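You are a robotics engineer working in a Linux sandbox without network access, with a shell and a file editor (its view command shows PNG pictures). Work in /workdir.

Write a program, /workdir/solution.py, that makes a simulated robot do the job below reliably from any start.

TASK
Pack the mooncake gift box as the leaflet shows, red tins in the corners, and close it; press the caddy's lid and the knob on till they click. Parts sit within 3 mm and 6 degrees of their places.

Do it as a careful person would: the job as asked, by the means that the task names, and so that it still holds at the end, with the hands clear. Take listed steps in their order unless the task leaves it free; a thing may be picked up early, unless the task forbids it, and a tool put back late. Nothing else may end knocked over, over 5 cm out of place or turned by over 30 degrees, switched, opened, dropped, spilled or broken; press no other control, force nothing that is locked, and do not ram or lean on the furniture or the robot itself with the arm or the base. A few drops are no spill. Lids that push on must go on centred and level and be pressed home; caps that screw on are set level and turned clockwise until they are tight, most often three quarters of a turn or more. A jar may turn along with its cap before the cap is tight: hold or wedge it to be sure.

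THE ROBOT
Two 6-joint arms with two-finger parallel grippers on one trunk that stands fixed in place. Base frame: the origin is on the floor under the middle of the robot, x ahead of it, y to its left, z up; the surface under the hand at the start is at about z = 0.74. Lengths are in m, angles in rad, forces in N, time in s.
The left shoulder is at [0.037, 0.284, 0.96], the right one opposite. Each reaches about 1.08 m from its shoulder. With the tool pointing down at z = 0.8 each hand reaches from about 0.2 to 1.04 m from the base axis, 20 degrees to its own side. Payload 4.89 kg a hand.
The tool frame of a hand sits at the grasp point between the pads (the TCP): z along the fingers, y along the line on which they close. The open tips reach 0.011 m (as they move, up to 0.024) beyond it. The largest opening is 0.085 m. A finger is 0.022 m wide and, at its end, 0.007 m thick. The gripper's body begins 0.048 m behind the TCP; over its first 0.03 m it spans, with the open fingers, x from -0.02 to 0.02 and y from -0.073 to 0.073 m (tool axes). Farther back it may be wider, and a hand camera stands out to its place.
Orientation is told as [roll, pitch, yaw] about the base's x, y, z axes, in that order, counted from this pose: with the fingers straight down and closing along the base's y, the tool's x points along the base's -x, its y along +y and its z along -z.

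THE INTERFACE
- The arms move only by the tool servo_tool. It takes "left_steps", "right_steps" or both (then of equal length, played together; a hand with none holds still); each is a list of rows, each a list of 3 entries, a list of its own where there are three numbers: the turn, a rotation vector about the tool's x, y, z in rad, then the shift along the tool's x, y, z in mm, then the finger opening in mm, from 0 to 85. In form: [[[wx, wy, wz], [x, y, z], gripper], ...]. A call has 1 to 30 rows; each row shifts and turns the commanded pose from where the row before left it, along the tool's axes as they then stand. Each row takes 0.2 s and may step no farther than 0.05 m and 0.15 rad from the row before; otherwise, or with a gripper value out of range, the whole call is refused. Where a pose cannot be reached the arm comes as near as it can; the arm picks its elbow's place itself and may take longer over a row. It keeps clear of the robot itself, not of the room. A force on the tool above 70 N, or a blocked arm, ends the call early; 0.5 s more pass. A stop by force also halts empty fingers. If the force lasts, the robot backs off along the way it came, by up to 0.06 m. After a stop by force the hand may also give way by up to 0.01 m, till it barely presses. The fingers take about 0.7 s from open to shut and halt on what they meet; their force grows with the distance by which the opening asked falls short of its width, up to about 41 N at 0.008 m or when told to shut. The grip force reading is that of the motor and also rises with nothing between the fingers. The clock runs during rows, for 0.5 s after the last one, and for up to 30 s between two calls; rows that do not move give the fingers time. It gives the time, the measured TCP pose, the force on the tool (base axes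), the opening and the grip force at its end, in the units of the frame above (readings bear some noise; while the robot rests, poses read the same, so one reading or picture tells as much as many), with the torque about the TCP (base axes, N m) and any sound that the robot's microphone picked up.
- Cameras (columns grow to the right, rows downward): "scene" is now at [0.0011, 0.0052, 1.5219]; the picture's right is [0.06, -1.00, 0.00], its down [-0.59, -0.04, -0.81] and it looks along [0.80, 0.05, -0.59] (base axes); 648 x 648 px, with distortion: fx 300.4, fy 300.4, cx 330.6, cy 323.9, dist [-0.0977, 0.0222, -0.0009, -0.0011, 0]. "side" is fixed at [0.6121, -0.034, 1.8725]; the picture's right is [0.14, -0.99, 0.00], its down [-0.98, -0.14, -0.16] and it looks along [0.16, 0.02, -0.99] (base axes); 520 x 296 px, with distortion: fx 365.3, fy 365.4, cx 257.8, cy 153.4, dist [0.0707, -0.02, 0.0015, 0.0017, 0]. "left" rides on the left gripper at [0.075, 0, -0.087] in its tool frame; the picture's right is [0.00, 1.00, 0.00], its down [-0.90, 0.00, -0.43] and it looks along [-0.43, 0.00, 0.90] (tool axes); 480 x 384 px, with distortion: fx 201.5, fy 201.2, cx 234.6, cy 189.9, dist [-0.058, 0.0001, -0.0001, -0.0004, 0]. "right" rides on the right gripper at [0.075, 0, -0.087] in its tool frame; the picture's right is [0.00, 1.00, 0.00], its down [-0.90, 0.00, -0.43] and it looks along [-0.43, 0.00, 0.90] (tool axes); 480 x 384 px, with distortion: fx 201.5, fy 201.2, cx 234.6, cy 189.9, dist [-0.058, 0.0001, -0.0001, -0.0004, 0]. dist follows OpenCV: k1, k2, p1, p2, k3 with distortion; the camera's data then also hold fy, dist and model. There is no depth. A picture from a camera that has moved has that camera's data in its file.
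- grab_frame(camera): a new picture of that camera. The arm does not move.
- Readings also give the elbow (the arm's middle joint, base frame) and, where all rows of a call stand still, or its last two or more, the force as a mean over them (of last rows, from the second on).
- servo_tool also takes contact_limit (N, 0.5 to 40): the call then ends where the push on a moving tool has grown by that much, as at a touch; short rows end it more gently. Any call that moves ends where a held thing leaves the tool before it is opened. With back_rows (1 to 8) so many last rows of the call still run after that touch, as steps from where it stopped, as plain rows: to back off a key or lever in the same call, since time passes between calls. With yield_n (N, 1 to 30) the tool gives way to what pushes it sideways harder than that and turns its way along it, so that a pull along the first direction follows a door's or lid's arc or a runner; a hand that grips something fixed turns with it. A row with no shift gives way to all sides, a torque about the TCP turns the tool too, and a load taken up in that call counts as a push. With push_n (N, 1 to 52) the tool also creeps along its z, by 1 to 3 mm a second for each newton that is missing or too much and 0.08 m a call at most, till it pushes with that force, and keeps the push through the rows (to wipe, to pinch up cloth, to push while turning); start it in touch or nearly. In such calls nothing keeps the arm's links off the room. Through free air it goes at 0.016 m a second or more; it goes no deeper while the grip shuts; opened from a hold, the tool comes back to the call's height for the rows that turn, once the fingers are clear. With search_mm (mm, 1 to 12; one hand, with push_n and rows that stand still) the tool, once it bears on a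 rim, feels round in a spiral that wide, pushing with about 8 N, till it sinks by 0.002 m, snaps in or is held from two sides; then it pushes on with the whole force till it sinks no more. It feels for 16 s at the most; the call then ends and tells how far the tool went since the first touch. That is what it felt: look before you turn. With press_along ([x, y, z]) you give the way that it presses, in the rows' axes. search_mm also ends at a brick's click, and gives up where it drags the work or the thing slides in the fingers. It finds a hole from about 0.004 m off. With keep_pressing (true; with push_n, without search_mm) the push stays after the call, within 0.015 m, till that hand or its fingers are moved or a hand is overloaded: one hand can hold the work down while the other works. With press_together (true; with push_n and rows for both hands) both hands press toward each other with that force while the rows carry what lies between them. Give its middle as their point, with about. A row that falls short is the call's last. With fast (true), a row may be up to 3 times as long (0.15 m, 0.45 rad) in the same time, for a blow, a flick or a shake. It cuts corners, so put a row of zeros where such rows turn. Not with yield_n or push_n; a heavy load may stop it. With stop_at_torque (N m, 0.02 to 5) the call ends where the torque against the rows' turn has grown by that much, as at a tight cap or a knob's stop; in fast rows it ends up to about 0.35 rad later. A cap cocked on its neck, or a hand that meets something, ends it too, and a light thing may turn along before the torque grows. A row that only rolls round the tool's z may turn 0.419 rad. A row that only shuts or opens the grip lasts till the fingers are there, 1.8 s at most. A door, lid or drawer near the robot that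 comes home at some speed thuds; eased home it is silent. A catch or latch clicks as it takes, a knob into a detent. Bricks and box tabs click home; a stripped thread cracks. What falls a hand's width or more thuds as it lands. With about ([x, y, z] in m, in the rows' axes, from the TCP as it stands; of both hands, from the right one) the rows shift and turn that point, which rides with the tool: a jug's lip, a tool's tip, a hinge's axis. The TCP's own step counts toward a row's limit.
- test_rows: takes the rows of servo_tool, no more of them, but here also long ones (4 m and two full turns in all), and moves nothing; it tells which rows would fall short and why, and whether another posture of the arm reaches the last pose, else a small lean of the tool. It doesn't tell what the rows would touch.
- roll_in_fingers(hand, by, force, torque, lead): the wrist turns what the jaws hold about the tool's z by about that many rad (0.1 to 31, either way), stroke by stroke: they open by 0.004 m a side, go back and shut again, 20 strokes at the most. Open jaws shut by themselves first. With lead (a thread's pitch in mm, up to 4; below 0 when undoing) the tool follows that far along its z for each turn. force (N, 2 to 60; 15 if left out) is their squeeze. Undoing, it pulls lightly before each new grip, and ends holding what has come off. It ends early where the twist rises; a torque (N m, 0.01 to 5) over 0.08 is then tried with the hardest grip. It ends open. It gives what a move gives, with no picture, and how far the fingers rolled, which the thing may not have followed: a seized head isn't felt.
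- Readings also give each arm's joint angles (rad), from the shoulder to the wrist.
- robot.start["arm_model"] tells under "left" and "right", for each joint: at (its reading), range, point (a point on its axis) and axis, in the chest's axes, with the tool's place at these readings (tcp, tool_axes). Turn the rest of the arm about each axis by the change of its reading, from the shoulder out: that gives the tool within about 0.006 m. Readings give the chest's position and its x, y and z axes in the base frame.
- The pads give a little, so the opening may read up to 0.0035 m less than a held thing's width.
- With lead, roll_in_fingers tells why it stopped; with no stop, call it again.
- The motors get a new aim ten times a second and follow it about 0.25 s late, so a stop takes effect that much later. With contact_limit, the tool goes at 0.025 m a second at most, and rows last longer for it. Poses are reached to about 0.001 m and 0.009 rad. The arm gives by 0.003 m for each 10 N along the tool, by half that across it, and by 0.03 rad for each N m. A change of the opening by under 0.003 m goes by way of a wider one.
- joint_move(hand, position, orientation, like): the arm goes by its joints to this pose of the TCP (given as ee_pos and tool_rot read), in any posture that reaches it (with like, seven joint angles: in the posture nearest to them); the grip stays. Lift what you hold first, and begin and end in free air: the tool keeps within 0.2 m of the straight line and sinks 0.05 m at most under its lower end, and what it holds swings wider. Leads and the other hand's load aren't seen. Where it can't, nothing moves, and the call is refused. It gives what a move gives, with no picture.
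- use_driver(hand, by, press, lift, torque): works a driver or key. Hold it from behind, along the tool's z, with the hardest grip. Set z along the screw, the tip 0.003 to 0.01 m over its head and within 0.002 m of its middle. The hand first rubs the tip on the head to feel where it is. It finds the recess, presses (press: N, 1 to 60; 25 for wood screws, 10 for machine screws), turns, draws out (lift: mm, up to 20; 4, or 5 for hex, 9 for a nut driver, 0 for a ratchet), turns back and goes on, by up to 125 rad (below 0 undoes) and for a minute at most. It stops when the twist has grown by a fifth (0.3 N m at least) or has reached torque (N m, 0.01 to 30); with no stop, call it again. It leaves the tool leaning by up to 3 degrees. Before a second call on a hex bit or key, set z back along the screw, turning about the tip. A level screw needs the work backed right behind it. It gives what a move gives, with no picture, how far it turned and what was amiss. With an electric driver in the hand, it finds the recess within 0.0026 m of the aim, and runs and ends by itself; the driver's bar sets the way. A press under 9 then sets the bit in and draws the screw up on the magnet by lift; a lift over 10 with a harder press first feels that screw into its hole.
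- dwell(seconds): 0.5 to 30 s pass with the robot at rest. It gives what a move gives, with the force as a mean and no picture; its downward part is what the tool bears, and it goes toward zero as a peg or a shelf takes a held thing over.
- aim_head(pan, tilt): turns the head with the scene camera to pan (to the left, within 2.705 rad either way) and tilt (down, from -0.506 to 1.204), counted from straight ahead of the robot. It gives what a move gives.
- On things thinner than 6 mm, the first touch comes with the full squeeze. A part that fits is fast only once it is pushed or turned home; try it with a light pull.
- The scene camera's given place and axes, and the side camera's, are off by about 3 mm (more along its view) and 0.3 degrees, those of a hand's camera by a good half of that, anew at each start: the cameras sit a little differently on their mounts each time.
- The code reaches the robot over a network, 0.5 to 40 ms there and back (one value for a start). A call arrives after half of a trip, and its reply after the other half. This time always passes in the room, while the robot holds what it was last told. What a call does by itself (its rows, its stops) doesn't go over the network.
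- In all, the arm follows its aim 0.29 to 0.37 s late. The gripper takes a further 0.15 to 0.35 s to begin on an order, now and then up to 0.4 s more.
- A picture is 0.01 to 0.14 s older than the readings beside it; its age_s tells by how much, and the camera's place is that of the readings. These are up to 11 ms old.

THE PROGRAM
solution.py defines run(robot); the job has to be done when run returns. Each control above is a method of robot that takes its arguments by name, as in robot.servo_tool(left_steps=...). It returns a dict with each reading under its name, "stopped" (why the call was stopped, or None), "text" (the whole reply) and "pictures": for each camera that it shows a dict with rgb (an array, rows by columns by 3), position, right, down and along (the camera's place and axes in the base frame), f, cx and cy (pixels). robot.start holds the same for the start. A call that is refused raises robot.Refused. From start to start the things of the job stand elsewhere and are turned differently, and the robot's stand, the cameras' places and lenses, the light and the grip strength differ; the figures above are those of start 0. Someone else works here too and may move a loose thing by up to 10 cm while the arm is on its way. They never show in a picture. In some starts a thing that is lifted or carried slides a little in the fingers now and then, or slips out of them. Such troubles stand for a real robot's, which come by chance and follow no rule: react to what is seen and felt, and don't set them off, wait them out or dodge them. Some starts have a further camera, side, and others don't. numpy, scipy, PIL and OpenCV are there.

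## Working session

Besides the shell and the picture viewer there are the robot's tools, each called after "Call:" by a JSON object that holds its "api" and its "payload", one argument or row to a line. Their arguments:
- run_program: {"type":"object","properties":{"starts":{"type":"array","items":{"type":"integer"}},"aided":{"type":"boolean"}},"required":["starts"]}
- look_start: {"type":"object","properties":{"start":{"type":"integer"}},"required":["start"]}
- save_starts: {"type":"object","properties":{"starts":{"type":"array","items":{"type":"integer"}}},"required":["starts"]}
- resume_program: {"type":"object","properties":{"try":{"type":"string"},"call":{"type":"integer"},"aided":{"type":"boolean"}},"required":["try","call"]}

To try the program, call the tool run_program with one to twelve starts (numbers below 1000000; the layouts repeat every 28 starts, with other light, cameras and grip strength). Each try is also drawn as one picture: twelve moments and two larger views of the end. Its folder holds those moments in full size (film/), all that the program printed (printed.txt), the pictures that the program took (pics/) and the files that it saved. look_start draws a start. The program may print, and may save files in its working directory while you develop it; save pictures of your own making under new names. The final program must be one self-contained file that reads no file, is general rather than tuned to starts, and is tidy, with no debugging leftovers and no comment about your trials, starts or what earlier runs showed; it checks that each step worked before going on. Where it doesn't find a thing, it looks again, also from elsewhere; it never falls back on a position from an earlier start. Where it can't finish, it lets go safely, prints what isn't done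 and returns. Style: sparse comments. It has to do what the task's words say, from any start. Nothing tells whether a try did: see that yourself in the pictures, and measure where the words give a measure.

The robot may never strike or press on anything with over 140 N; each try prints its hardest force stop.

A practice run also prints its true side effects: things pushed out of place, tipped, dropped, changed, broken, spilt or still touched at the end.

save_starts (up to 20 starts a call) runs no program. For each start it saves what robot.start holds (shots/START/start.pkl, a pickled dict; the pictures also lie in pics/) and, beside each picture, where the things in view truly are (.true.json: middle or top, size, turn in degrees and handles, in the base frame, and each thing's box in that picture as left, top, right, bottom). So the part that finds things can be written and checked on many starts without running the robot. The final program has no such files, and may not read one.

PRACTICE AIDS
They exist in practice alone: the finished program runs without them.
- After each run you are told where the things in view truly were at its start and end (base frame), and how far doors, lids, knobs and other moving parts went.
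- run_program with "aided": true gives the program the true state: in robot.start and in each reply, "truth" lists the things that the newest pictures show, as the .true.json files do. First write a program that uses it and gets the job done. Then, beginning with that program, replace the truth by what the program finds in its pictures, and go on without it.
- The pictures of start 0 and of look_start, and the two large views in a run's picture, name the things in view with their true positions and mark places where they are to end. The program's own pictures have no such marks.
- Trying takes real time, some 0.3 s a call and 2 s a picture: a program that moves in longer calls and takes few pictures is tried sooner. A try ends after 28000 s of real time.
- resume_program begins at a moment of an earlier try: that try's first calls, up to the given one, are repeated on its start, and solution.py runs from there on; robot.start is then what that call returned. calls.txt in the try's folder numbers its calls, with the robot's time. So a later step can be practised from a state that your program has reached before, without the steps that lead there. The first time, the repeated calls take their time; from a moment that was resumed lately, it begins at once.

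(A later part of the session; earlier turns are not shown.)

```bash
cd /workdir; cat src/e_job.py
```

```text
# ---------------------------------------------------------------- the job

# Views as (x, y, tilt) over the table, and as (yaw, height, tilt) over a point.
SURVEY = {"left": [(0.76, 0.12, 0.0), (0.76, 0.42, 0.0), (0.92, 0.42, 0.15), (0.88, 0.12, 0.15)],
          "right": [(0.78, -0.42, 0.0), (0.78, -0.15, 0.0), (0.92, -0.15, 0.25), (0.95, -0.42, 0.25)]}
LENS_VIEWS = [(0.0, 0.21, 0.0), (-2.4, 0.14, 0.0), (-1.2, 0.12, 0.1), (0.0, 0.14, 0.5), (1.2, 0.12, 0.1), (2.4, 0.14, 0.0)]
SEARCH_VIEWS = [(0.0, 0.22, 0.1), (-2.4, 0.16, 0.1), (-1.2, 0.16, 0.3), (0.0, 0.16, 0.4), (1.2, 0.16, 0.3), (2.4, 0.16, 0.1)]
# Pitch of a divider, and its low corner's shift from the wall and height, as it goes in.
ROCKING = [(0.07, 0.001, 0.034), (0.07, 0.001, 0.024), (0.07, -0.002, 0.024), (0.0, -0.002, 0.022), (0.0, -0.001, 0.022)]
NAMES = {"box": "box", "lid": "box lid", "card": "divider", "red": "red tin", "blue": "blue tin", "caddy": "caddy",
         "cap": "caddy's lid", "tea": "closed caddy", "knob": "knob"}

Place = namedtuple("Place", "name kind seat")


def places(kind, *cells):
    return [Place(f"{NAMES[kind]} {k + 1}" if len(cells) > 1 else NAMES[kind], kind,
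                  Pose.flat([a * PITCH, b * PITCH, BOX_FLOOR], np.pi / 2 * (abs(a) == 0.5))) for k, (a, b) in enumerate(cells)]


SLOTS = places("card", (0, -0.5), (0, 0.5), (0.5, 0), (-0.5, 0))
CELLS = places("red", (1, 1), (1, -1), (-1, 1), (-1, -1)) + places("blue", (1, 0), (0, 1), (0, -1), (-1, 0))
CENTRE = places("tea", (0, 0))
PLACES = SLOTS + CELLS + CENTRE


class Load:
    """A part in the fingers: held is its pose in the tool's frame, source the place it came from."""

    def __init__(self, kind, arm, grip, source):
        self.kind, self.arm, self.planned, self.source = kind, arm, grip, source
        self.held = arm.pose.inverse() @ source
        self.held.p[1] = grip.pose.inverse().p[1]

    @property
    def pose(self):
        return self.arm.pose @ self.held

    @property
    def grip(self):
        return self.planned._replace(pose=self.held.inverse())

    def tool_for(self, pose):
        return pose @ self.held.inverse()


def fills(arm, grip):
    return -min(0.004, grip.width / 2) < arm.width - grip.width < (0.002 if grip.width > 0.01 else 0.004)


class Worker:
    """Moves the arms, keeps track of the things and handles single parts."""

    def __init__(self, robot):
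        self.arms = [Arm(robot, "left"), Arm(robot, "right")]
        self.table = Table()
        self.done = set()
        self.load = self.lost_at = self.lid_place = None
        self.box_yaw = 0.0

    # ---- moving

    def holds(self, arm):
        return self.load is not None and self.load.arm is arm

    def lose(self, kind, near):
        self.table.counts[kind] += 1
        self.lost_at = near

    def forget(self, thing):
        self.table.forget(thing)
        self.lost_at = thing.pose.p

    def check_hold(self):
        load = self.load
        if load and not fills(load.arm, load.planned):
            self.load = None
            self.lose(load.kind, load.pose.p)
            raise Setback(f"the {NAMES[load.kind]} slipped out of the fingers")

    def move(self, arm, *goals, **pace):
        stopped = arm.go(*goals, **pace)
        self.check_hold()
        if stopped:
            raise Setback("the arm was stopped on its way")

    def rise(self, arm):
        points = corners(self.load.kind, self.load.pose) if self.holds(arm) else arm.pose.at(hand_points(arm.opening))
        lift = CARRY + 0.035 * (self.lost_at is not None) - points[:, 2].min()
        if lift > 0.008:
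            self.move(arm, arm.pose.shifted(lift * Z), stride=0.02, rest=0)

    def park(self, arm):
        if not arm.parked:
            self.rise(arm)
            above = arm.drawn_in(arm.pose.shifted(max(0.93 - arm.pose.p[2], 0) * Z))
            self.move(arm, above, Pose.tool([0.5, 0.5 * arm.side, 1.0]), rest=0)
            arm.parked = True

    def travel(self, arm, goal):
        self.park(self.arms[arm is self.arms[0]])
        self.rise(arm)
        arm.parked = False
        self.move(arm, arm.drawn_in(goal), rest=3)

    # ---- looking

    def one(self, kind):
        if not self.table.all(kind):
            raise Setback(f"lost sight of the {NAMES[kind]}")
        thing = self.table.all(kind)[0]
        if kind == "box":
            self.box_yaw += wrap(thing.pose.yaw - self.box_yaw, np.pi / 2)
            thing.pose = Pose.flat(thing.pose.p, self.box_yaw)
        return thing

    def contents(self):
        packed = [place for place in PLACES if place.name in self.done and self.table.all("box")]
        return [Thing(place.kind, self.one("box").pose @ place.seat) for place in packed]

    def others(self, *but):
        return [thing for thing in self.table.things if thing not in but] + self.contents()

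    def view_from(self, arm, goal):
        self.travel(arm, goal)
        view = arm.snap()
        if not self.holds(arm):
            return view
        self.measure_load(view)
        return view.without([corners(self.load.kind, self.load.pose)])

    def look(self, arm, goal, wanted=None):
        view = self.view_from(arm, goal)
        if wanted and wanted.stands and locate(view, wanted.kind, wanted.pose, 0.25) is None:
            view = self.view_from(arm, goal.shifted(0.04 * Z + 0.06 * np.cross(Z, heading(goal.angles[0]))))
        self.table.update(view, wanted, self.contents())
        return view

    def measure_load(self, view):
        load = self.load
        outline = KINDS[load.kind].outline
        ways = {"card": SLIDE_TURN, "lid": ANY_WAY, "knob": ANY_WAY[2:3]}.get(load.kind, SHIFT)
        found = fit([view], outline, load.pose, ways)
        if ways is SHIFT and (found.support < 0.85 or np.linalg.norm(found.pose.p - load.pose.p) > 0.002):
            found = fit([view], outline, load.pose, np.vstack([SHIFT, np.r_[0, 0, 0, view.tool.R[:, 1]]]), (12, 7, 4, 2.5, 2))
        if found.support > 0.6 and load.pose.lean < 0.3:
            load.held = view.tool.inverse() @ found.pose
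        return found

    def views_from(self, arm, goals):
        arm.opening = arm.opening if self.holds(arm) else WIDE
        return [self.view_from(arm, goal) for goal in goals]

    def views_round(self, arm, point, stations):
        return self.views_from(arm, [Pose.tool([*point[:2], TABLE + height], arm.bearing(point) + yaw, tilt)
                                     for yaw, height, tilt in stations])

    def survey(self, yaw):
        views = [view for arm in self.arms for view in
                 self.views_from(arm, [Pose.tool([x, y, 0.99], yaw, tilt) for x, y, tilt in SURVEY[arm.hand]])]
        self.table.recognise(views)
        return views

    def search(self, kind, near):
        """Looks from all sides for a part that may have fallen near a point."""
        for _ in range(2):
            arm = min(self.arms, key=lambda arm: apart(arm.base, near))
            pose = find_fallen(self.views_round(arm, near, SEARCH_VIEWS), kind, self.others(), near)
            if pose is None:
                return
            near, last = middle_of(kind, pose), near
            if apart(near, last) < 0.07:
                break
        self.table.things.append(Thing(kind, come_to_rest(kind, pose)))

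    def find_missing(self):
        if self.lost_at is not None:
            for kind in set(self.table.missing()) - {"box"}:
                self.search(kind, self.lost_at)
        for yaw in (0.0, 0.7, -0.7):
            views = self.survey(yaw) if self.table.missing() else []
            for kind in set(self.table.missing()) - {"box"} if yaw or self.lost_at is not None else ():
                for near, _ in strays(views, kind, self.others(), (0.86, 0.0), 0.62)[:2]:
                    if kind in self.table.missing():
                        self.search(kind, near)
        self.lost_at = None
        if self.table.missing():
            raise Setback("can't find the " + ", ".join(NAMES[kind] for kind in self.table.missing()))

    def calibrate(self, arm):
        """Finds how the camera sits on the hand from views of the box."""
        box = self.one("box")
        views = self.views_round(arm, box.pose.p, LENS_VIEWS)
        found = fit(views, box_outline, box.pose, SLIDE_TURN, (10, 7, 4, 3, 2, 2), free_mount=True)
        if min(fit([view], box_outline, found.pose, 0 * SLIDE, (2,)).support for view in views) < 0.6:
            self.table.forget(box)
            raise Setback("the box has moved")
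        arm.lens, box.pose = views[0].tool.inverse() @ views[0].eye, found.pose

    # ---- handling parts

    def grasp(self, kind, site, plan):
        """Comes down on a part with open fingers and shuts them."""
        arm, grip = plan.arm, plan.grip
        goal = tool_at(kind, site, grip)
        arm.opening = grip.width + 2 * grip.room
        self.move(arm, hover(goal))
        by_edges = kind == "card" and grip.width > HOLDS["card"].width
        arm.feel(goal.p - arm.pose.p + 0.003 * by_edges * goal.R[:, 2], 4, stride=0.005)
        if arm.pose.p[2] - goal.p[2] < 0.005:
            arm.settle(Pose(np.r_[goal.p[:2], arm.pose.p[2]], goal.R) if by_edges else goal)
            arm.grip(grip.width - 0.008)
            if fills(arm, grip):
                return Load(kind, arm, grip, site)
            arm.grip(grip.width + 2 * grip.room)
        arm.misses.append(goal)
        self.move(arm, hover(goal))
        raise Setback(f"the fingers missed the {NAMES[kind]}")

    def take(self, thing, plan):
        """Looks where a thing stands now and grasps it."""
        arm, grip, expected = plan.arm, plan.grip, thing.pose
        arm.opening = grip.width + 2 * grip.room
        self.look(arm, hover(tool_at(thing.kind, spun(expected, plan.first_turn), grip)), thing)
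        if thing not in self.table.things or apart(thing.pose.p, expected.p) > 0.015:
            raise Setback(f"the {NAMES[thing.kind]} has moved")
        site = spun(thing.pose, plan.first_turn)
        if clearance(tool_at(thing.kind, site, grip), arm.opening, self.others(thing)) < 0:
            raise Setback(f"no room for the fingers at the {NAMES[thing.kind]}")
        try:
            return self.grasp(thing.kind, site, plan)
        except Setback:
            if not thing.stands:
                self.forget(thing)
            raise

    def pick(self, thing, plan):
        self.load = self.take(thing, plan)
        self.table.remove(thing)
        above = hover(plan.arm.pose)
        self.move(plan.arm, above, stride=0.02, rest=0)
        self.look(plan.arm, above)

    def lower(self, seat, entry, limit, beyond=0.004):
        """Lowers the load from this height over its seat till it touches; returns the height that is left."""
        load = self.load
        arm, goal = load.arm, load.tool_for(seat)
        self.move(arm, goal.shifted(max(load.pose.p[2] - seat.p[2], entry) * Z), goal.shifted(entry * Z))
        arm.settle(goal.shifted(entry * Z))
        self.check_hold()
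        arm.feel(-(entry + beyond) * Z, limit)
        self.check_hold()
        return arm.pose.p[2] - goal.p[2]

    def release(self, load):
        load.arm.grip(load.planned.width + (0.016 if load.planned.width < 0.01 else 0.007))
        self.load = None
        self.rise(load.arm)

    def put_down(self, sites):
        """Sets the load down on the first of the sites that its arm can reach."""
        load, things = self.load, self.others()
        turns = ((site, *best_turn(load.arm, load.kind, site, load.grip, 0.0035, things)) for site in sites)
        site = next((spun(site, angle) for site, cost, angle in turns if cost < np.inf), load.source)
        self.travel(load.arm, hover(load.tool_for(site)))
        left = self.lower(site, 0.05, 4, beyond=0.008)
        self.release(load)
        if Thing(load.kind, site).stands and left < 0.004:
            self.table.add(Thing(load.kind, site))
        else:
            self.lose(load.kind, site.p)

    def put_back(self):
        load = self.load
        spots = free_spots(load.kind, load.source.p, self.others())[:8]
        self.put_down([load.source] * Thing(load.kind, load.source).stands + sites_on(load.kind, spots))

    def relocate(self, thing, near, keep_free=()):
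        """Moves a part to a free spot; one that is upside down can only be laid on its side."""
        things = self.others(thing)
        spots = free_spots(thing.kind, near, self.others() + list(keep_free))[:6]
        if thing.kind == "lid" and self.lid_place:
            spots.insert(0, self.lid_place)
        found = plan_relocation(self.arms, thing, spots, things)
        if found is None:
            self.forget(thing)
            raise Setback(f"can't get hold of the {NAMES[thing.kind]}")
        self.pick(thing, found[0])
        self.put_down([found[1]])

    def shift_box(self):
        """Draws the box by its wall to where the arms reach all its empty places."""
        box = self.one("box")
        found = plan_box_shift(self.arms, box.pose, [place for place in PLACES if place.name not in self.done] + CENTRE,
                               [thing for thing in self.table.things if thing is not box])
        if found is None:
            raise Setback("the box is out of reach")
        target, blocking = found
        for thing in blocking:
            self.relocate(thing, thing.pose.p, [Thing("box", target)])
        plan = plan_move(self.arms, "box", box.pose, box.pose, self.others(box))
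        if plan is None:
            raise Setback("can't get hold of the box")
        load = self.take(box, plan)
        plan.arm.play(plan.arm.rows([load.tool_for(spun(target, plan.first_turn))], 0.004, 0.03), contact_limit=15)
        box.pose = spun(Pose.flat([*load.pose.p[:2], TABLE], load.pose.yaw), -plan.first_turn)
        self.release(load)

    def plan(self, thing, base, seat):
        return plan_move(self.arms, thing.kind, thing.pose, base.pose @ seat, self.others(thing))

    def hand_over(self, card, giving, taking, meeting):
        """Takes a flat divider up by its edges and passes it to the other hand."""
        giver, taker = giving.arm, taking.arm
        self.pick(card, giving)
        self.travel(giver, self.load.tool_for(spun(meeting, giving.last_turn)))
        taker.parked, taker.opening = False, taking.grip.width + 2 * taking.grip.room
        site = spun(self.load.pose, taking.first_turn - giving.last_turn)
        self.move(taker, hover(site @ taking.grip.pose))
        load = self.grasp("card", site, taking)
        giver.grip(giving.grip.width + 0.014)
        self.load = load
        self.move(giver, giver.pose.shifted(-0.08 * giver.pose.R[:, 2]), stride=0.02)

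    def push_out(self, card, arm, tool, shift):
        arm.opening = 0.0
        self.travel(arm, hover(tool))
        self.forget(card)
        arm.misses.append(tool)
        if not arm.feel(tool.p - arm.pose.p, 4, stride=0.005):
            arm.settle(tool)
            arm.feel(shift, 12, stride=0.005)
            self.lost_at = card.pose.p + arm.pose.p - tool.p
        self.rise(arm)

    def bring(self, thing, base_kind, seat):
        """Picks a part up for a seat on its base; where no arm reaches both, one of them is moved first."""
        base = self.one(base_kind)
        if self.plan(thing, base, seat) is None and not within_reach(self.arms, thing.kind, base.pose @ seat):
            self.shift_box() if base_kind == "box" else self.relocate(base, MEETING)
            base = self.one(base_kind)
            if thing not in self.table.things or not thing.stands:
                self.forget(thing)
                raise Setback(f"the {NAMES[thing.kind]} may have moved")
        plan = self.plan(thing, base, seat)
        if plan:
            return self.pick(thing, plan)
        is_card, things = thing.kind == "card", self.others(thing)
        plans = is_card and plan_handover(self.arms, thing.pose, base.pose @ seat, things)
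        push = is_card and (not plans or plans[0].cost > 1.5) and plan_push(self.arms, thing.pose, things)
        if push:
            self.push_out(thing, *push)
        elif plans:
            return self.hand_over(thing, *plans)
        else:
            self.relocate(thing, MEETING if is_card else base.pose.p - 0.15 * X)
        raise Setback(f"the {NAMES[thing.kind]} had to be brought within reach first")

    def seat_for_load(self, base, seat):
        load = self.load
        cost, angle = best_turn(load.arm, load.kind, base.pose @ seat, load.grip, 0.0035, self.others())
        if cost == np.inf:
            raise Setback(f"the {NAMES[load.kind]} can't be brought to its place in this grip")
        return spun(seat, angle)

    def aim(self, base_kind, seat):
        """Carries the load to over its base and looks there; returns the seat in the load's best turn."""
        load = self.load
        for _ in range(3):
            self.find_missing()
            base = self.one(base_kind)
            expected, turned_seat = base.pose, self.seat_for_load(base, seat)
            over = Pose(expected.p, expected.R @ turned_seat.R) @ Pose.flat(0.02 * (load.kind == "card") * X)
            self.look(load.arm, raised(load.kind, over, CARRY + 0.02 * (base_kind != "box")) @ load.grip.pose, base)
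            if base in self.table.things and apart(base.pose.p, expected.p) < 0.015:
                return self.one(base_kind).pose @ turned_seat
        raise Setback(f"the {NAMES[base_kind]} has moved")


class Packer(Worker):
    """Does the leaflet's steps."""

    def __init__(self, robot):
        super().__init__(robot)
        self.unchecked = []

    # ---- dividers

    def next_divider(self, slots_up):
        cards = self.table.all("card")
        middle = Pose.flat(np.mean([card.pose.p for card in cards], axis=0), cards[0].pose.yaw)
        if not self.table.all("rack"):
            self.table.add(Thing("rack", middle))
        if not slots_up:
            return min(cards, key=lambda card: card.pose.p[0])
        arm = min(self.arms, key=lambda arm: apart(arm.base, middle.p))
        view = self.look(arm, Pose.tool(middle.p + 0.16 * Z, wrap(middle.yaw, np.pi)))
        return max(cards, key=lambda card: np.mean(notches(view, card.pose) or [0]))

    def level_divider(self, seat):
        """Presses a divider on one of the box's walls, which sets it straight in the fingers."""
        load, middle = self.load, seat.local(self.one("box").pose.p)[1]
        walls = [seat @ Pose.flat([0, middle + side * WALL, BOX_RIM - BOX_FLOOR]) for side in (1, -1)]
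        self.lower(min(walls, key=lambda wall: load.arm.stretch(load.tool_for(wall))), 0.025, 9, beyond=0.008)
        load.held = load.arm.pose.inverse() @ Pose.flat([*load.pose.p[:2], TABLE + BOX_RIM], load.pose.yaw)

    def rock_in(self, seat):
        """Enters one end of a divider, slides it to the wall and lowers the other end; returns whether both are in."""
        load, corner = self.load, -CARD[0] * X
        arm = load.arm
        path = [seat @ Pose(corner + [along, 0, height], turn(-pitch * Y)) @ Pose.flat(-corner)
                for pitch, along, height in ROCKING]
        if self.lower(path[0], 0.012, 3, beyond=0.0) > 0.003:
            return False
        arm.settle(load.tool_for(path[0]))
        stopped = arm.play(arm.rows([load.tool_for(pose) for pose in path[1:]], 0.002, 0.02), contact_limit=14)
        arm.play(arm.still(4))
        self.check_hold()
        return not stopped and abs(arm.torque @ seat.R[:, 1]) < 0.12 and arm.force[2] < 2.5

    def tamp(self, arm, seat):
        """Presses a divider home with a fingertip; returns how far it still stands over its seat."""
        arm.opening = 0.0
        edge = Pose(seat.at(0.0035 * Y), arm.pose.R)
        goal = resting_on(edge, 0.0, seat.p[2] + CARD[2])
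        self.move(arm, goal.shifted(0.045 * Z), rest=6)
        arm.feel(-0.05 * Z, 9)
        left = arm.pose.p[2] - goal.p[2]
        self.rise(arm)
        return left

    def insert_divider(self, slot):
        fallen = [card for card in self.table.all("card") if not card.stands]
        card = fallen[0] if fallen else self.next_divider(slot in SLOTS[:2])
        if fallen and slot not in SLOTS[:2]:
            card.pose = flipped("card", card.pose)
        self.bring(card, "box", slot.seat)
        load = self.load
        for attempt in range(5):
            if fallen or attempt:
                self.level_divider(self.aim("box", slot.seat))
            seat = self.aim("box", slot.seat)
            if self.rock_in(seat):
                break
        else:
            raise Setback("the divider doesn't go in")
        load.arm.feel(-0.026 * Z, 7)
        left = load.pose.p[2] - seat.p[2]
        self.release(load)
        if abs(left) > 0.0015 and self.tamp(load.arm, seat) > 0.0025:
            self.lose("card", seat.p)
            raise Setback("the divider doesn't go all the way in")
        self.unchecked = [slot]

    # ---- tins

    def pack(self, place):
        kind, box = place.kind, self.one("box")
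        cells, parts = [cell for cell in PLACES if cell.kind == kind and cell.name not in self.done], self.table.all(kind)
        plans = [[self.plan(part, box, cell.seat) for part in parts] for cell in cells]
        choice = linear_sum_assignment([[plan.cost ** 2 if plan else 9.0 for plan in row] for row in plans])[1][0]
        self.bring(parts[choice], "box", place.seat)
        load, seat = self.load, self.aim("box", place.seat)
        seat = tool_at(kind, seat.shifted(0.001 * Z), load.grip) @ load.held
        left = self.lower(seat, TABLE + 0.057 - seat.p[2], 5, beyond=0.0)
        if left > 0.009:
            raise Setback(f"the {NAMES[kind]} doesn't go in")
        load.arm.settle(load.tool_for(seat.shifted(max(left, 0.0) * Z)))
        self.release(load)
        self.unchecked = [place]

    def centre(self, kind, pose, seat):
        """Shifts a packed tin to the middle of its cell."""
        things = [thing for thing in self.others() if thing.kind == "box" or apart(thing.pose.p, seat.p) > 0.01]
        plan = plan_move(self.arms, kind, pose, pose, things)
        if plan:
            site = spun(pose, plan.first_turn)
            self.travel(plan.arm, hover(tool_at(kind, site, plan.grip)))
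            load = self.grasp(kind, site, plan)
            plan.arm.settle(plan.arm.pose.shifted(seat.p - load.pose.p + 0.001 * Z))
            self.release(load)

    def check_packed(self):
        """Looks whether the parts sit in their places, and centres the tins that stand aside."""
        unseen = []
        for yaw in (0.0, 1.0, -1.0, 0.5, -0.5):
            self.find_missing()
            box = self.one("box")
            arm = min(self.arms, key=lambda arm: arm.parked)
            arm.opening = WIDE
            view = self.look(arm, Pose.tool(box.pose.p + 0.18 * Z, arm.bearing(box.pose.p) + yaw, 0.15), box)
            for place in list(self.unchecked) if box in self.table.things else []:
                seat = self.one("box").pose @ place.seat
                pose = sits(view, place.kind, seat)
                if pose is None:
                    unseen += [place.name] * bool(view.sees(seat.at(KINDS[place.kind].height * Z)))
                elif apart(pose.p, seat.p) > 0.0019:
                    self.centre(place.kind, pose, seat)
                else:
                    self.unchecked.remove(place)
                if unseen.count(place.name) > 2:
                    self.unchecked.remove(place)
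                    self.done -= {place.name, "last check"}
                    self.lose(place.kind, seat.p)
                    raise Setback(f"the {NAMES[place.kind]} isn't in its place")
            if not self.unchecked:
                return
        raise Setback("a part doesn't sit in the middle of its place")

    def check_all(self):
        self.unchecked = CELLS + CENTRE

    # ---- lids

    def press_on(self, kind, base_kind, height):
        seat = Pose.flat(height * Z)
        self.bring(self.one(kind), base_kind, seat)
        load, seat = self.load, self.aim(base_kind, seat)
        arm = load.arm
        arm.grip(0.0)
        self.lower(seat, 0.02, 3)
        for limit in (10, 16, 22):
            if not arm.clicked:
                arm.feel((seat.p[2] - load.pose.p[2] - 0.008) * Z, limit, stride=0.002)
        if not arm.clicked:
            raise Setback(f"the {NAMES[kind]} doesn't click")
        self.release(load)

    def close_caddy(self):
        self.press_on("cap", "caddy", CAP_SEAT)
        caddy = self.one("caddy")
        self.table.remove(caddy)
        self.table.add(Thing("tea", caddy.pose))

    def close_box(self):
        seat = Pose.flat(LID_SEAT * Z)
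        self.bring(self.one("lid"), "box", seat)
        self.done.discard("last check")
        load, self.lid_place = self.load, self.load.source
        seat = self.one("box").pose @ self.seat_for_load(self.one("box"), seat)
        self.view_from(load.arm, load.tool_for(raised("lid", seat)))
        if abs(self.lower(seat, 0.055, 6, beyond=0.006)) > 0.003:
            raise Setback("the lid doesn't go on")
        self.release(load)
        view = self.view_from(load.arm, load.arm.pose.shifted(0.06 * Z))
        found = locate(view, "lid", seat)
        if found is None or apart(found.pose.p, seat.p) > 0.005:
            self.lose("lid", seat.p)
            raise Setback("the lid isn't on the box")
        self.done.add("last check")

    # ---- the whole

    def tidy_up(self):
        if self.load:
            self.put_back()
        self.find_missing()
        for _ in range(3):
            for thing in [thing for thing in self.table.things if not thing.stands and thing.kind not in ("card", "rack")]:
                self.relocate(thing, thing.pose.p)
                self.find_missing()
        if self.unchecked:
            self.check_packed()

    def work(self):
        steps = [(f"{arm.hand} camera", self.calibrate, arm) for arm in self.arms]
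        steps += [(slot.name, self.insert_divider, slot) for slot in SLOTS]
        steps += [(cell.name, self.pack, cell) for cell in CELLS]
        steps += [("caddy's lid", self.close_caddy), (CENTRE[0].name, self.pack, CENTRE[0]),
                  ("knob", self.press_on, "knob", "lid", LID_TOP), ("last check", self.check_all), ("box lid", self.close_box)]
        furthest = setbacks = 0
        while len(self.done) < len(steps) and setbacks < 7:
            try:
                self.tidy_up()
                name, step, *args = next(step for step in steps if step[0] not in self.done)
                step(*args)
                self.done.add(name)
            except Setback as setback:
                print(f"Setback: {setback}.")
                setbacks += 1
            if len(self.done) > furthest:
                furthest, setbacks = len(self.done), 0
        self.finish()
        left = [step[0] for step in steps if step[0] not in self.done]
        print(f"Not done: {', '.join(left)}." if left else "The box is packed and closed.")

    def finish(self):
        with contextlib.suppress(Setback):
            if self.load:
                self.put_back()
        with contextlib.suppress(Setback):
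            if self.load:
                self.load.arm.feel((TABLE - 0.005 - self.load.arm.pose.p[2]) * Z, 4)
                self.release(self.load)
        for arm in self.arms:
            with contextlib.suppress(Setback):
                self.park(arm)


def run(robot):
    Packer(robot).work()
```

```bash
cd /workdir; cat src/b_world.py; cat src/c_arm.py
```

```text
# ---------------------------------------------------------------- finding things

# The footprint is a rectangle (half) grown by a radius; the patch is a radius and a height that show the colour.
Kind = namedtuple("Kind", "count colour outline half radius height patch")
KINDS = {
    "lid": Kind(1, "red", lid_outline, (LID_HALF, LID_HALF), 0.0, 0.0525, (0.07, LID_TOP)),
    "box": Kind(1, "red", box_outline, (0.1, 0.1), 0.0, 0.038, (None, BOX_RIM)),
    "red": Kind(4, "red", tin_outline("red"), (0, 0), 0.025, 0.044, (0.015, 0.022)),
    "blue": Kind(4, "blue", tin_outline("blue"), (0, 0), 0.025, 0.044, (0.015, 0.022)),
    "card": Kind(4, "gold", card_outline, CARD[:2], 0.0, 0.028, (None, 0.014)),
    "caddy": Kind(1, "gold", caddy_outline, (0, 0), 0.0245, 0.040, (0.013, 0.040)),
    "tea": Kind(0, "green", turned("green", TEA), (0, 0), 0.025, 0.044, (0.015, 0.022)),
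    "cap": Kind(1, "green", turned("green", CAP), (0, 0), 0.025, 0.012, (0.017, 0.006)),
    "rack": Kind(0, None, None, (0.045, 0.075), 0.0, 0.008, None),
    "knob": Kind(1, "gold", turned("brass", KNOB), (0, 0), 0.011, 0.021, (0.006, 0.014)),
}
SYMMETRY = {"lid": np.pi / 2, "box": np.pi / 2, "card": np.pi}
GRID = 0.003


def foot_of(kind):
    return TABLE + (RACK_FLOOR if kind == "card" else 0.0)


def outside(kind, local):
    """Signed distance of points from a kind's footprint."""
    over = np.abs(local[..., :2]) - KINDS[kind].half
    return np.linalg.norm(np.maximum(over, 0), axis=-1) + np.minimum(over.max(-1), 0) - KINDS[kind].radius


def pattern(kind, yaw, widened=0.0):
    """What a kind looks like from above: positive on its colour, negative beside it."""
    size = int((np.hypot(*KINDS[kind].half) + KINDS[kind].radius + 0.02) / GRID)
    cells = np.moveaxis(np.mgrid[-size:size + 1, -size:size + 1], 0, -1) * GRID
    d = outside(kind, np.maximum(abs(cells @ turn(yaw * Z)[:2, :2]) - [0, widened], 0))
    if kind == "box":
        plus, minus = abs(d + 0.006) < 0.004, (abs(d + 0.02) < 0.005) | (abs(d - 0.012) < 0.003)
    else:
        plus, minus = d < (-0.006 if kind == "caddy" else 0.002), abs(d - 0.012) < 0.005
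    return (plus / plus.sum() - minus / minus.sum()).astype(np.float32)


def seeds(view, kind, taken):
    """Poses on the table at which the picture looks most like this kind."""
    spec = KINDS[kind]
    foot = foot_of(kind)
    xs = np.arange(0.5, 1.22, GRID)
    ys = view.eye.p[1] + np.arange(-0.45, 0.45, GRID)
    cells = np.stack(np.meshgrid(xs, ys, [foot + spec.patch[1]], indexing="ij"), -1)[:, :, 0]
    if kind in ("box", "card"):
        image = np.clip(view.rgb @ np.float32([8, -16, 8]) if kind == "box" else 2 * view.maps["gold"], 0, 1)
    else:
        image = view.masks[spec.colour]
    ground = sample(cv2.GaussianBlur((image * (view.free > taken)).astype(np.float32), (0, 0), 0.8), view.project(cells))
    yaws = np.arange(0, SYMMETRY.get(kind, 0.01), 0.05 if kind == "card" else 0.09)
    scores = np.array([cv2.filter2D(ground, -1, pattern(kind, yaw), borderType=cv2.BORDER_CONSTANT) for yaw in yaws])
    best = scores.max(0)
    peaks = np.argwhere((best == cv2.dilate(best, np.ones((11, 11)))) & (best > 0.12))
    peaks = sorted(peaks.tolist(), key=lambda ij: -best[tuple(ij)])[:spec.count + 5]
    return [Pose.flat([xs[i], ys[j], foot], yaws[scores[:, i, j].argmax()]) for i, j in peaks]


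def patch(kind):
    radius, z = KINDS[kind].patch
    if kind == "box":
        return square(0.088, z, np.linspace(-0.07, 0.07, 12))[0]
    if kind == "card":
        return np.outer(np.linspace(-0.084, 0.084, 30), X) + z * Z
    return circle(radius, z)[0]


def shows(view, kind, pose):
    """Share of a kind's patch that has the right colour at this pose."""
    share = view.share(KINDS[kind].colour, pose.at(patch(kind)))
    return 1 - share if kind == "box" else share


def slid_to_ends(view, pose):
    """Slides a divider along itself to where its colour ends on both sides."""
    slides = np.arange(-0.03, 0.0301, 0.002)
    places = np.outer([1, -1], CARD[0] + np.array([-0.007, -0.003, 0.003, 0.007]))
    heights = np.where(pose.local(view.eye.p)[0] * np.array([1, -1]) < CARD[0], 0.026, 0.004)
    points = pose.at((slides[:, None, None] + places)[..., None] * X + heights[:, None, None] * Z)
    gold = sample(view.maps["gold"], view.project(points)) @ [1, 1, -1, -1] * view.sees(points).all(-1)
    return pose @ Pose.flat(slides[np.argmax(gold.sum(1) - abs(slides))] * X)


def locate(view, kind, guess, in_sight=0.45):
    """Fits a standing thing near the guess; None unless the picture bears it out."""
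    ways = SLIDE_TURN if kind in SYMMETRY else SLIDE
    if kind == "card":
        guess = slid_to_ends(view, fit([view], card_outline, guess, ways, (5, 3)).pose)
    found = fit([view], KINDS[kind].outline, guess, ways)
    if found.support > 0.6 and found.seen > in_sight and shows(view, kind, found.pose) > 0.55:
        return found


def notches(view, pose):
    """How much darker a divider's top edge is where slots would open."""
    places = np.outer([1, -1], PITCH / 2 + np.array([-0.011, -0.008, -0.0008, 0.0008, 0.008, 0.011]))
    points = pose.at(places[..., None] * X + CARD[2] * Z)
    light = sample(view.rgb[..., 0], view.project(points))[view.sees(points).all(1)]
    return [1 - row[2:4].mean() / row[[0, 1, 4, 5]].mean() for row in light]


def corners(kind, pose, base=0.0):
    spec = KINDS[kind]
    ring = circle(1.0, 0.0, 12)[0]
    ring = spec.radius * ring + np.sign(ring) * [*spec.half, 0]
    return pose.at(np.vstack([ring + base * Z, ring + spec.height * Z]))


def sits(view, kind, seat):
    """Where a packed part is seen to sit; None unless it is in its place."""
    if kind == "card":
        edge = seat.at(np.outer(np.linspace(-0.08, 0.08, 40), X) + CARD[2] * Z)
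        return seat if view.share("gold", edge) > 0.8 else None
    found = fit([view], cap_top_outline if kind == "tea" else dot_outline(kind), seat, SLIDE, (5, 3, 2))
    pose = found.pose
    top = pose.at(circle(0.019, KINDS[kind].height)[0])
    if found.support > 0.65 and found.seen > 0.6 and apart(pose.p, seat.p) < 0.006 and view.share(KINDS[kind].colour, top) > 0.3:
        return pose


class Thing:
    def __init__(self, kind, pose):
        self.kind, self.pose = kind, pose
        self.top = corners(kind, pose)[:, 2].max()

    @property
    def stands(self):
        """Whether it stands upright on the table, or in the rack."""
        return self.pose.lean < 0.01 and bool(abs(self.pose.p[2] - foot_of(self.kind)) < 0.001)

    def distance(self, points):
        return outside(self.kind, self.pose.local(points))

    def gaps(self, points):
        """Distances of the points from it; those that are too high to touch it count as far."""
        distances = self.distance(points)
        if self.kind == "box":
            distances = np.where(points[..., 2] < TABLE + 0.005, distances, abs(distances + 0.1 - WALL) - 0.0032)
        return np.where(points[..., 2] < self.top + 0.0015, distances, 1.0)


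class Table:
    """The things that stand loose on the table."""

    def __init__(self):
        self.things = []
        self.counts = {kind: spec.count for kind, spec in KINDS.items()}

    def all(self, *kinds):
        return [thing for thing in self.things if thing.kind in kinds]

    def add(self, thing):
        self.things.append(thing)
        self.counts[thing.kind] += 1

    def forget(self, thing):
        """Drops what is known of a thing's place; it then counts as missing."""
        self.things = [other for other in self.things if other is not thing]

    def remove(self, thing):
        self.forget(thing)
        self.counts[thing.kind] -= 1

    def missing(self):
        return [kind for kind, count in self.counts.items() if len(self.all(kind)) < count]

    def covered(self, view, but=None):
        covers = [view.cover(corners(t.kind, t.pose)) for t in self.things if t is not but and t.kind != "rack"]
        return np.max(covers + [0 * view.free], axis=0)

    def recognise(self, views):
        """Fills in the missing things with the candidates that the views agree on best."""
        for kind in self.missing():
            found = []
            for view in views:
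                for guess in seeds(view, kind, self.covered(view)):
                    if shows(view, kind, guess) > 0.3 and all(apart(guess.p, pose.p) > 0.006 for pose in found):
                        found += [sighting.pose for sighting in [locate(view, kind, guess)] if sighting]
            scores = []
            for pose in found:
                sightings = [(view, locate(view, kind, pose)) for view in views if view.sees(pose.p)]
                scores.append(sum((s.support - 0.5) * s.seen / (1 + (apart(s.pose.p, pose.p) / 0.005) ** 2)
                                  for view, s in sightings if s))
            room = 0.02 if kind == "card" else 0.7 * (KINDS[kind].radius + min(KINDS[kind].half))
            for pose in (found[k] for k in np.argsort(scores)[::-1]):
                if kind in self.missing() and all(t.distance(pose.p) > room for t in self.things if t.kind != "rack"):
                    self.things.append(Thing(kind, pose))

    def update(self, view, wanted, packed):
        """Measures the things nearby anew, and forgets those that are not where they were."""
        view = view.without([corners(thing.kind, thing.pose, BOX_RIM - BOX_FLOOR) for thing in packed if thing.kind != "card"])
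        for thing in self.things:
            if thing.kind == "rack" or not thing.stands or (apart(view.eye.p, thing.pose.p) > 0.25 and thing is not wanted):
                continue
            found = locate(view, thing.kind, thing.pose, 0.25 if thing is wanted else 0.45)
            if found and (found.support > 0.75 or thing is wanted):
                thing.pose = found.pose
            elif thing is wanted or (not found and self.gone(view, thing)):
                self.forget(thing)
        self.recognise([view])

    def gone(self, view, thing):
        points = thing.pose.at(patch(thing.kind))
        overhead = apart(view.eye.p, thing.pose.p) < 0.4 * (view.eye.p[2] - thing.top)
        if overhead or not view.sees(points).all() or sample(self.covered(view, thing), view.project(points)[None]).any():
            return False
        return shows(view, thing.kind, thing.pose) + view.share("glare", points) < 0.15


# ---------------------------------------------------------------- arms

WIDE, REACH = 0.085, 0.805
STEP, ANGLE_STEP = 0.001, np.radians(0.5)


class Setback(Exception):
    """A step did not go as planned."""


class Arm:
    def __init__(self, robot, hand):
        self.robot, self.hand = robot, hand
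        self.side = 1 if hand == "left" else -1
        self.base = np.array(robot.start["chest position"]) + [0.06, 0.42 * self.side, 0.0]
        self.reply = robot.start
        self.opening = min(WIDE, self.width)
        self.grey = self.lens = None
        self.parked = False
        self.misses = []

    @property
    def pose(self):
        roll, pitch, yaw = self.reply[self.hand + "_tool_rot"]
        return Pose.tool(self.reply[self.hand + "_ee_pos"], yaw, -pitch, roll)

    @property
    def width(self):
        return self.reply[self.hand + "_width"]

    @property
    def force(self):
        return np.array(self.reply[self.hand + "_wrist_force"])

    @property
    def torque(self):
        return np.array(self.reply[self.hand + "_ft_torque"])

    @property
    def clicked(self):
        return any(word in line for line in self.reply["text"].splitlines() if line.startswith("heard")
                   for word in ("snap", "click"))

    def bearing(self, point):
        return float(np.arctan2(*(point - self.base)[1::-1]))

    def forearm_end(self, pose):
        """Where the forearm ends for this pose, counted from the shoulder."""
        wrist = pose.p - 0.242 * pose.R[:, 2] - self.base
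        azimuth = np.arctan2(wrist[1], wrist[0]) + self.side * np.arcsin(0.134 / max(np.hypot(*wrist[:2]), 0.134))
        across = heading(azimuth + np.pi / 2)
        link = np.cross(pose.R[:, 2], across)
        return wrist - 0.1 * link / np.linalg.norm(link) + self.side * 0.134 * across

    def stretch(self, pose):
        return float(np.linalg.norm(self.forearm_end(pose)))

    def strain(self, pose):
        """How awkward a pose is for the arm; infinite where it can't be taken."""
        end, twist = self.forearm_end(pose), abs(wrap(pose.angles[0] - self.bearing(pose.p)))
        stretch = np.linalg.norm(end)
        if twist > 2.7 or stretch > REACH or self.base[2] + end[2] < TABLE + 0.115:
            return np.inf
        tried = sum(apart(miss.p, pose.p) < 0.02 and abs(miss.R[:, 1] @ pose.R[:, 1]) > 0.95 for miss in self.misses)
        return 0.06 * twist + 8 * max(stretch - REACH + 0.012, 0) + tried

    def drawn_in(self, pose):
        while self.stretch(pose) > REACH:
            pose = pose.shifted(-0.005 * heading(self.bearing(pose.p)))
        return pose

    def rows(self, goals, stride=0.04, swing=0.13, start=None):
        here, rows = start or self.pose, []
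        for goal in goals:
            first, last = here.angles, goal.angles
            for angles, pose in ((first, here), (last, goal)):
                angles[0] = self.bearing(pose.p) + wrap(angles[0] - self.bearing(pose.p))
            yaw, tilt, roll = abs(last - first)
            count = int(max(np.linalg.norm(goal.p - here.p) / stride, np.hypot(yaw + roll, tilt) / swing)) + 1
            for p, angles in zip(np.linspace(here.p, goal.p, count + 1)[1:], np.linspace(first, last, count + 1)[1:]):
                there = Pose.tool(p, *angles)
                rows.append([rotvec(here.R.T @ there.R).tolist(), (1000 * here.local(p)).tolist(), 1000 * self.opening])
                here = there
        return rows

    def still(self, count):
        return [[[0.0] * 3, [0.0] * 3, 1000 * self.opening]] * count

    def play(self, rows, **options):
        """Plays the rows; returns why they were stopped, or None."""
        for first in range(0, len(rows), 30):
            try:
                self.reply = self.robot.servo_tool(**{self.hand + "_steps": rows[first:first + 30]}, **options)
            except self.robot.Refused as refusal:
                raise Setback(f"a move was refused ({refusal})") from None
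            if self.reply["stopped"]:
                break
        return self.reply["stopped"]

    def go(self, *goals, stride=0.04, rest=2):
        return self.play(self.rows(goals, stride) + self.still(rest))

    def settle(self, goal):
        """Steps the aim, which moves in whole millimetres and half degrees, to the nearest it gets to the goal."""
        for _ in range(3):
            here = self.pose
            shift = np.round((goal.p - here.p) / STEP) * STEP
            spin = np.round(rotvec(goal.R @ here.R.T) / ANGLE_STEP) * ANGLE_STEP
            if not shift.any() and not spin.any():
                break
            self.go(here.moved(np.r_[shift, spin]), rest=3)

    def feel(self, by, limit, stride=0.003):
        """Moves by this much; returns whether a push of this size stopped it."""
        return bool(self.play(self.rows([self.pose.shifted(by)], stride), contact_limit=limit))

    def grip(self, opening):
        self.opening = float(np.clip(opening, 0.0, WIDE))
        self.play(self.still(1))
        return self.width

    def snap(self):
        picture = self.robot.grab_frame(camera=self.hand)["pictures"][self.hand]
        if self.lens is None:
            self.grey, self.lens = grey_of(picture), self.pose.inverse() @ eye_of(picture)
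        return View(picture, self.pose, self.lens, self.width, self.grey)
```

```bash
cd /workdir; cat dev/ff.py; cat dev/t5.py; cat dev/lib.py; ls; ls -d */ | head -50; ls tries 2>/dev/null | tail -20
```

```text
# replays find_fallen on saved inputs: python dev/ff.py run fNNN [...]
exec(open('/workdir/dev/lib.py').read())
import time
def replay(run, n):
    kind, ns, known, near = pickle.load(open('/workdir/runs/%s/f%03d.pkl' % (run, int(n)), 'rb'))
    views = [load('/workdir/runs/%s/v%03d.pkl' % (run, k)) for k in ns]
    known = [Thing(k, Pose(p, R)) for k, p, R in known]
    t = time.time(); pose = find_fallen(views, kind, known, near)
    print(run, n, kind, pose and (np.round(middle_of(kind, pose) * 1000, 1), np.round(pose.R[:, 2], 2), np.round(pose.R[:, 0], 2)), '%.1fs' % (time.time() - t))
    return kind, views, known, near, pose
if __name__ == '__main__':
    ims = []
    for n in sys.argv[2:]:
        kind, views, known, near, pose = replay(sys.argv[1], n)
        c = middle_of(kind, pose) if pose else np.r_[near[:2], 0.77]
        r = 40 if pose and KINDS[kind].radius else 100
        ims += [cv2.resize(draw(v, [(kind, pose)] if pose else [], scale=4 if r < 50 else 2, crop=around(v, c, r)), (300, 300)) for v in views]
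    sheet(ims, 6)
exec(open('/workdir/dev/ff.py').read().split("if __name__")[0])
class R: start={'chest position':[0,0,0.96],'left_width':0.085,'right_width':0.085}
arms=[Arm(R,'left'),Arm(R,'right')]
def show(p,src): 
    t=tool_at('card',spun(src,p.first_turn),p.grip); return '%s cost %.2f w %.3f grip %s tool %s low %.4f'%(p.arm.hand,p.cost,p.grip.width,p.grip.pose.p.round(3),t.angles.round(2),t.at(hand_points(p.grip.width))[:,2].min())
for run,n,slot in (('025_start29',29,0),('025_start29',36,0),('025_start33',29,0),('025_start36',35,0),('026_start29',29,0),('026_start33',41,0),('027_start29',29,0),('027_start29',35,0),('027_start33',29,0),('027_start37',29,0),('027_start37',35,0)):
    kind,views,known,near,pose=replay(run,n)
    box=[t for t in known if t.kind=='box'][0]; seat=box.pose@SLOTS[slot].seat
    card=come_to_rest('card',pose)
    if slot>1 and card.lean>0.01: card=flipped('card',card)
    t=time.time(); h=plan_handover(arms,card,seat,known); print(' handover',h and (show(h[0],card),show(h[1],h[2])),time.time()-t)
    t=time.time(); d=plan_push(arms,card,known); print(' drag',d and (d[0].hand,d[1].p,d[1].angles,d[2]),time.time()-t)
    th=Thing('card',card); spots=free_spots('card',MEETING,known+[th])[:6]
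    t=time.time(); f=plan_relocation(arms,th,spots,known); print(' reloc',f and (show(f[0],card),f[1].p.round(3),f[1].lean),time.time()-t)
import sys, pickle, glob, os, json
os.environ['OMP_NUM_THREADS']='1'
import numpy as np
np.set_printoptions(suppress=True, linewidth=200, precision=4)
_src = ''.join(open(f).read() for f in sorted(glob.glob('/workdir/src/*.py')))
exec(compile(_src, 'sol', 'exec'))
def load(path, lens=None, grey=None):
    d = pickle.load(open(path,'rb')); cam = list(d['pictures'])[0]; pic = d['pictures'][cam]
    if pic['rgb'].ndim < 3: pic['rgb'] = cv2.imdecode(pic['rgb'], 1)
    r,p,y = d[cam+'_tool_rot']; T = Pose.tool(d[cam+'_ee_pos'], y, -p, r)
    if lens is None: lens = Pose(*d['lens']) if 'lens' in d else T.inverse() @ eye_of(pic)
    if grey is None: grey = d['grey'] if 'grey' in d else grey_of(pic)
    v = View(pic, T, lens, d.get(cam+'_width', 0.085), grey); v.d = d; v.cam = cam; v.name = os.path.basename(path)[:-4]; v.path = path
    return v
def draw(v, items, scale=2, crop=None, free=False):
    im = v.picture['rgb'][..., ::-1].copy()
    if free: im[v.free == 0] = im[v.free == 0]//2 + np.array([60,0,60],np.uint8)
    im = cv2.resize(im, None, fx=scale, fy=scale, interpolation=cv2.INTER_CUBIC)
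    for outline, pose in items:
        if isinstance(outline, str): outline = KINDS[outline].outline
        for colour, P, T, I in outline(pose.local(v.eye.p)):
            if len(P):
                for u in v.project(pose.at(P)):
                    cv2.circle(im, tuple(np.round(((u+0.5)*scale-0.5)*8).astype(int)), 8, (255,255,0), -1, cv2.LINE_AA, 3)
    if crop: im = im[int(crop[1]*scale):int(crop[3]*scale), int(crop[0]*scale):int(crop[2]*scale)]
    return im
def sheet(ims, cols, out='/workdir/pics/m.png'):
    H = max(i.shape[0] for i in ims); W = max(i.shape[1] for i in ims)
    ims = [cv2.copyMakeBorder(i,0,H-i.shape[0],0,W-i.shape[1],cv2.BORDER_CONSTANT) for i in ims]
    while len(ims) % cols: ims.append(np.zeros_like(ims[0]))
    cv2.imwrite(out, np.vstack([np.hstack(ims[i:i+cols]) for i in range(0,len(ims),cols)]))
def around(v, p, r):
    u = v.project(np.array(p)); return (max(0,int(u[0]-r)), max(0,int(u[1]-r)), int(u[0]+r), int(u[1]+r))
__pycache__
dev
pics
runs
shots
solution.py
src
start0
__pycache__/
dev/
pics/
runs/
shots/
src/
start0/
```

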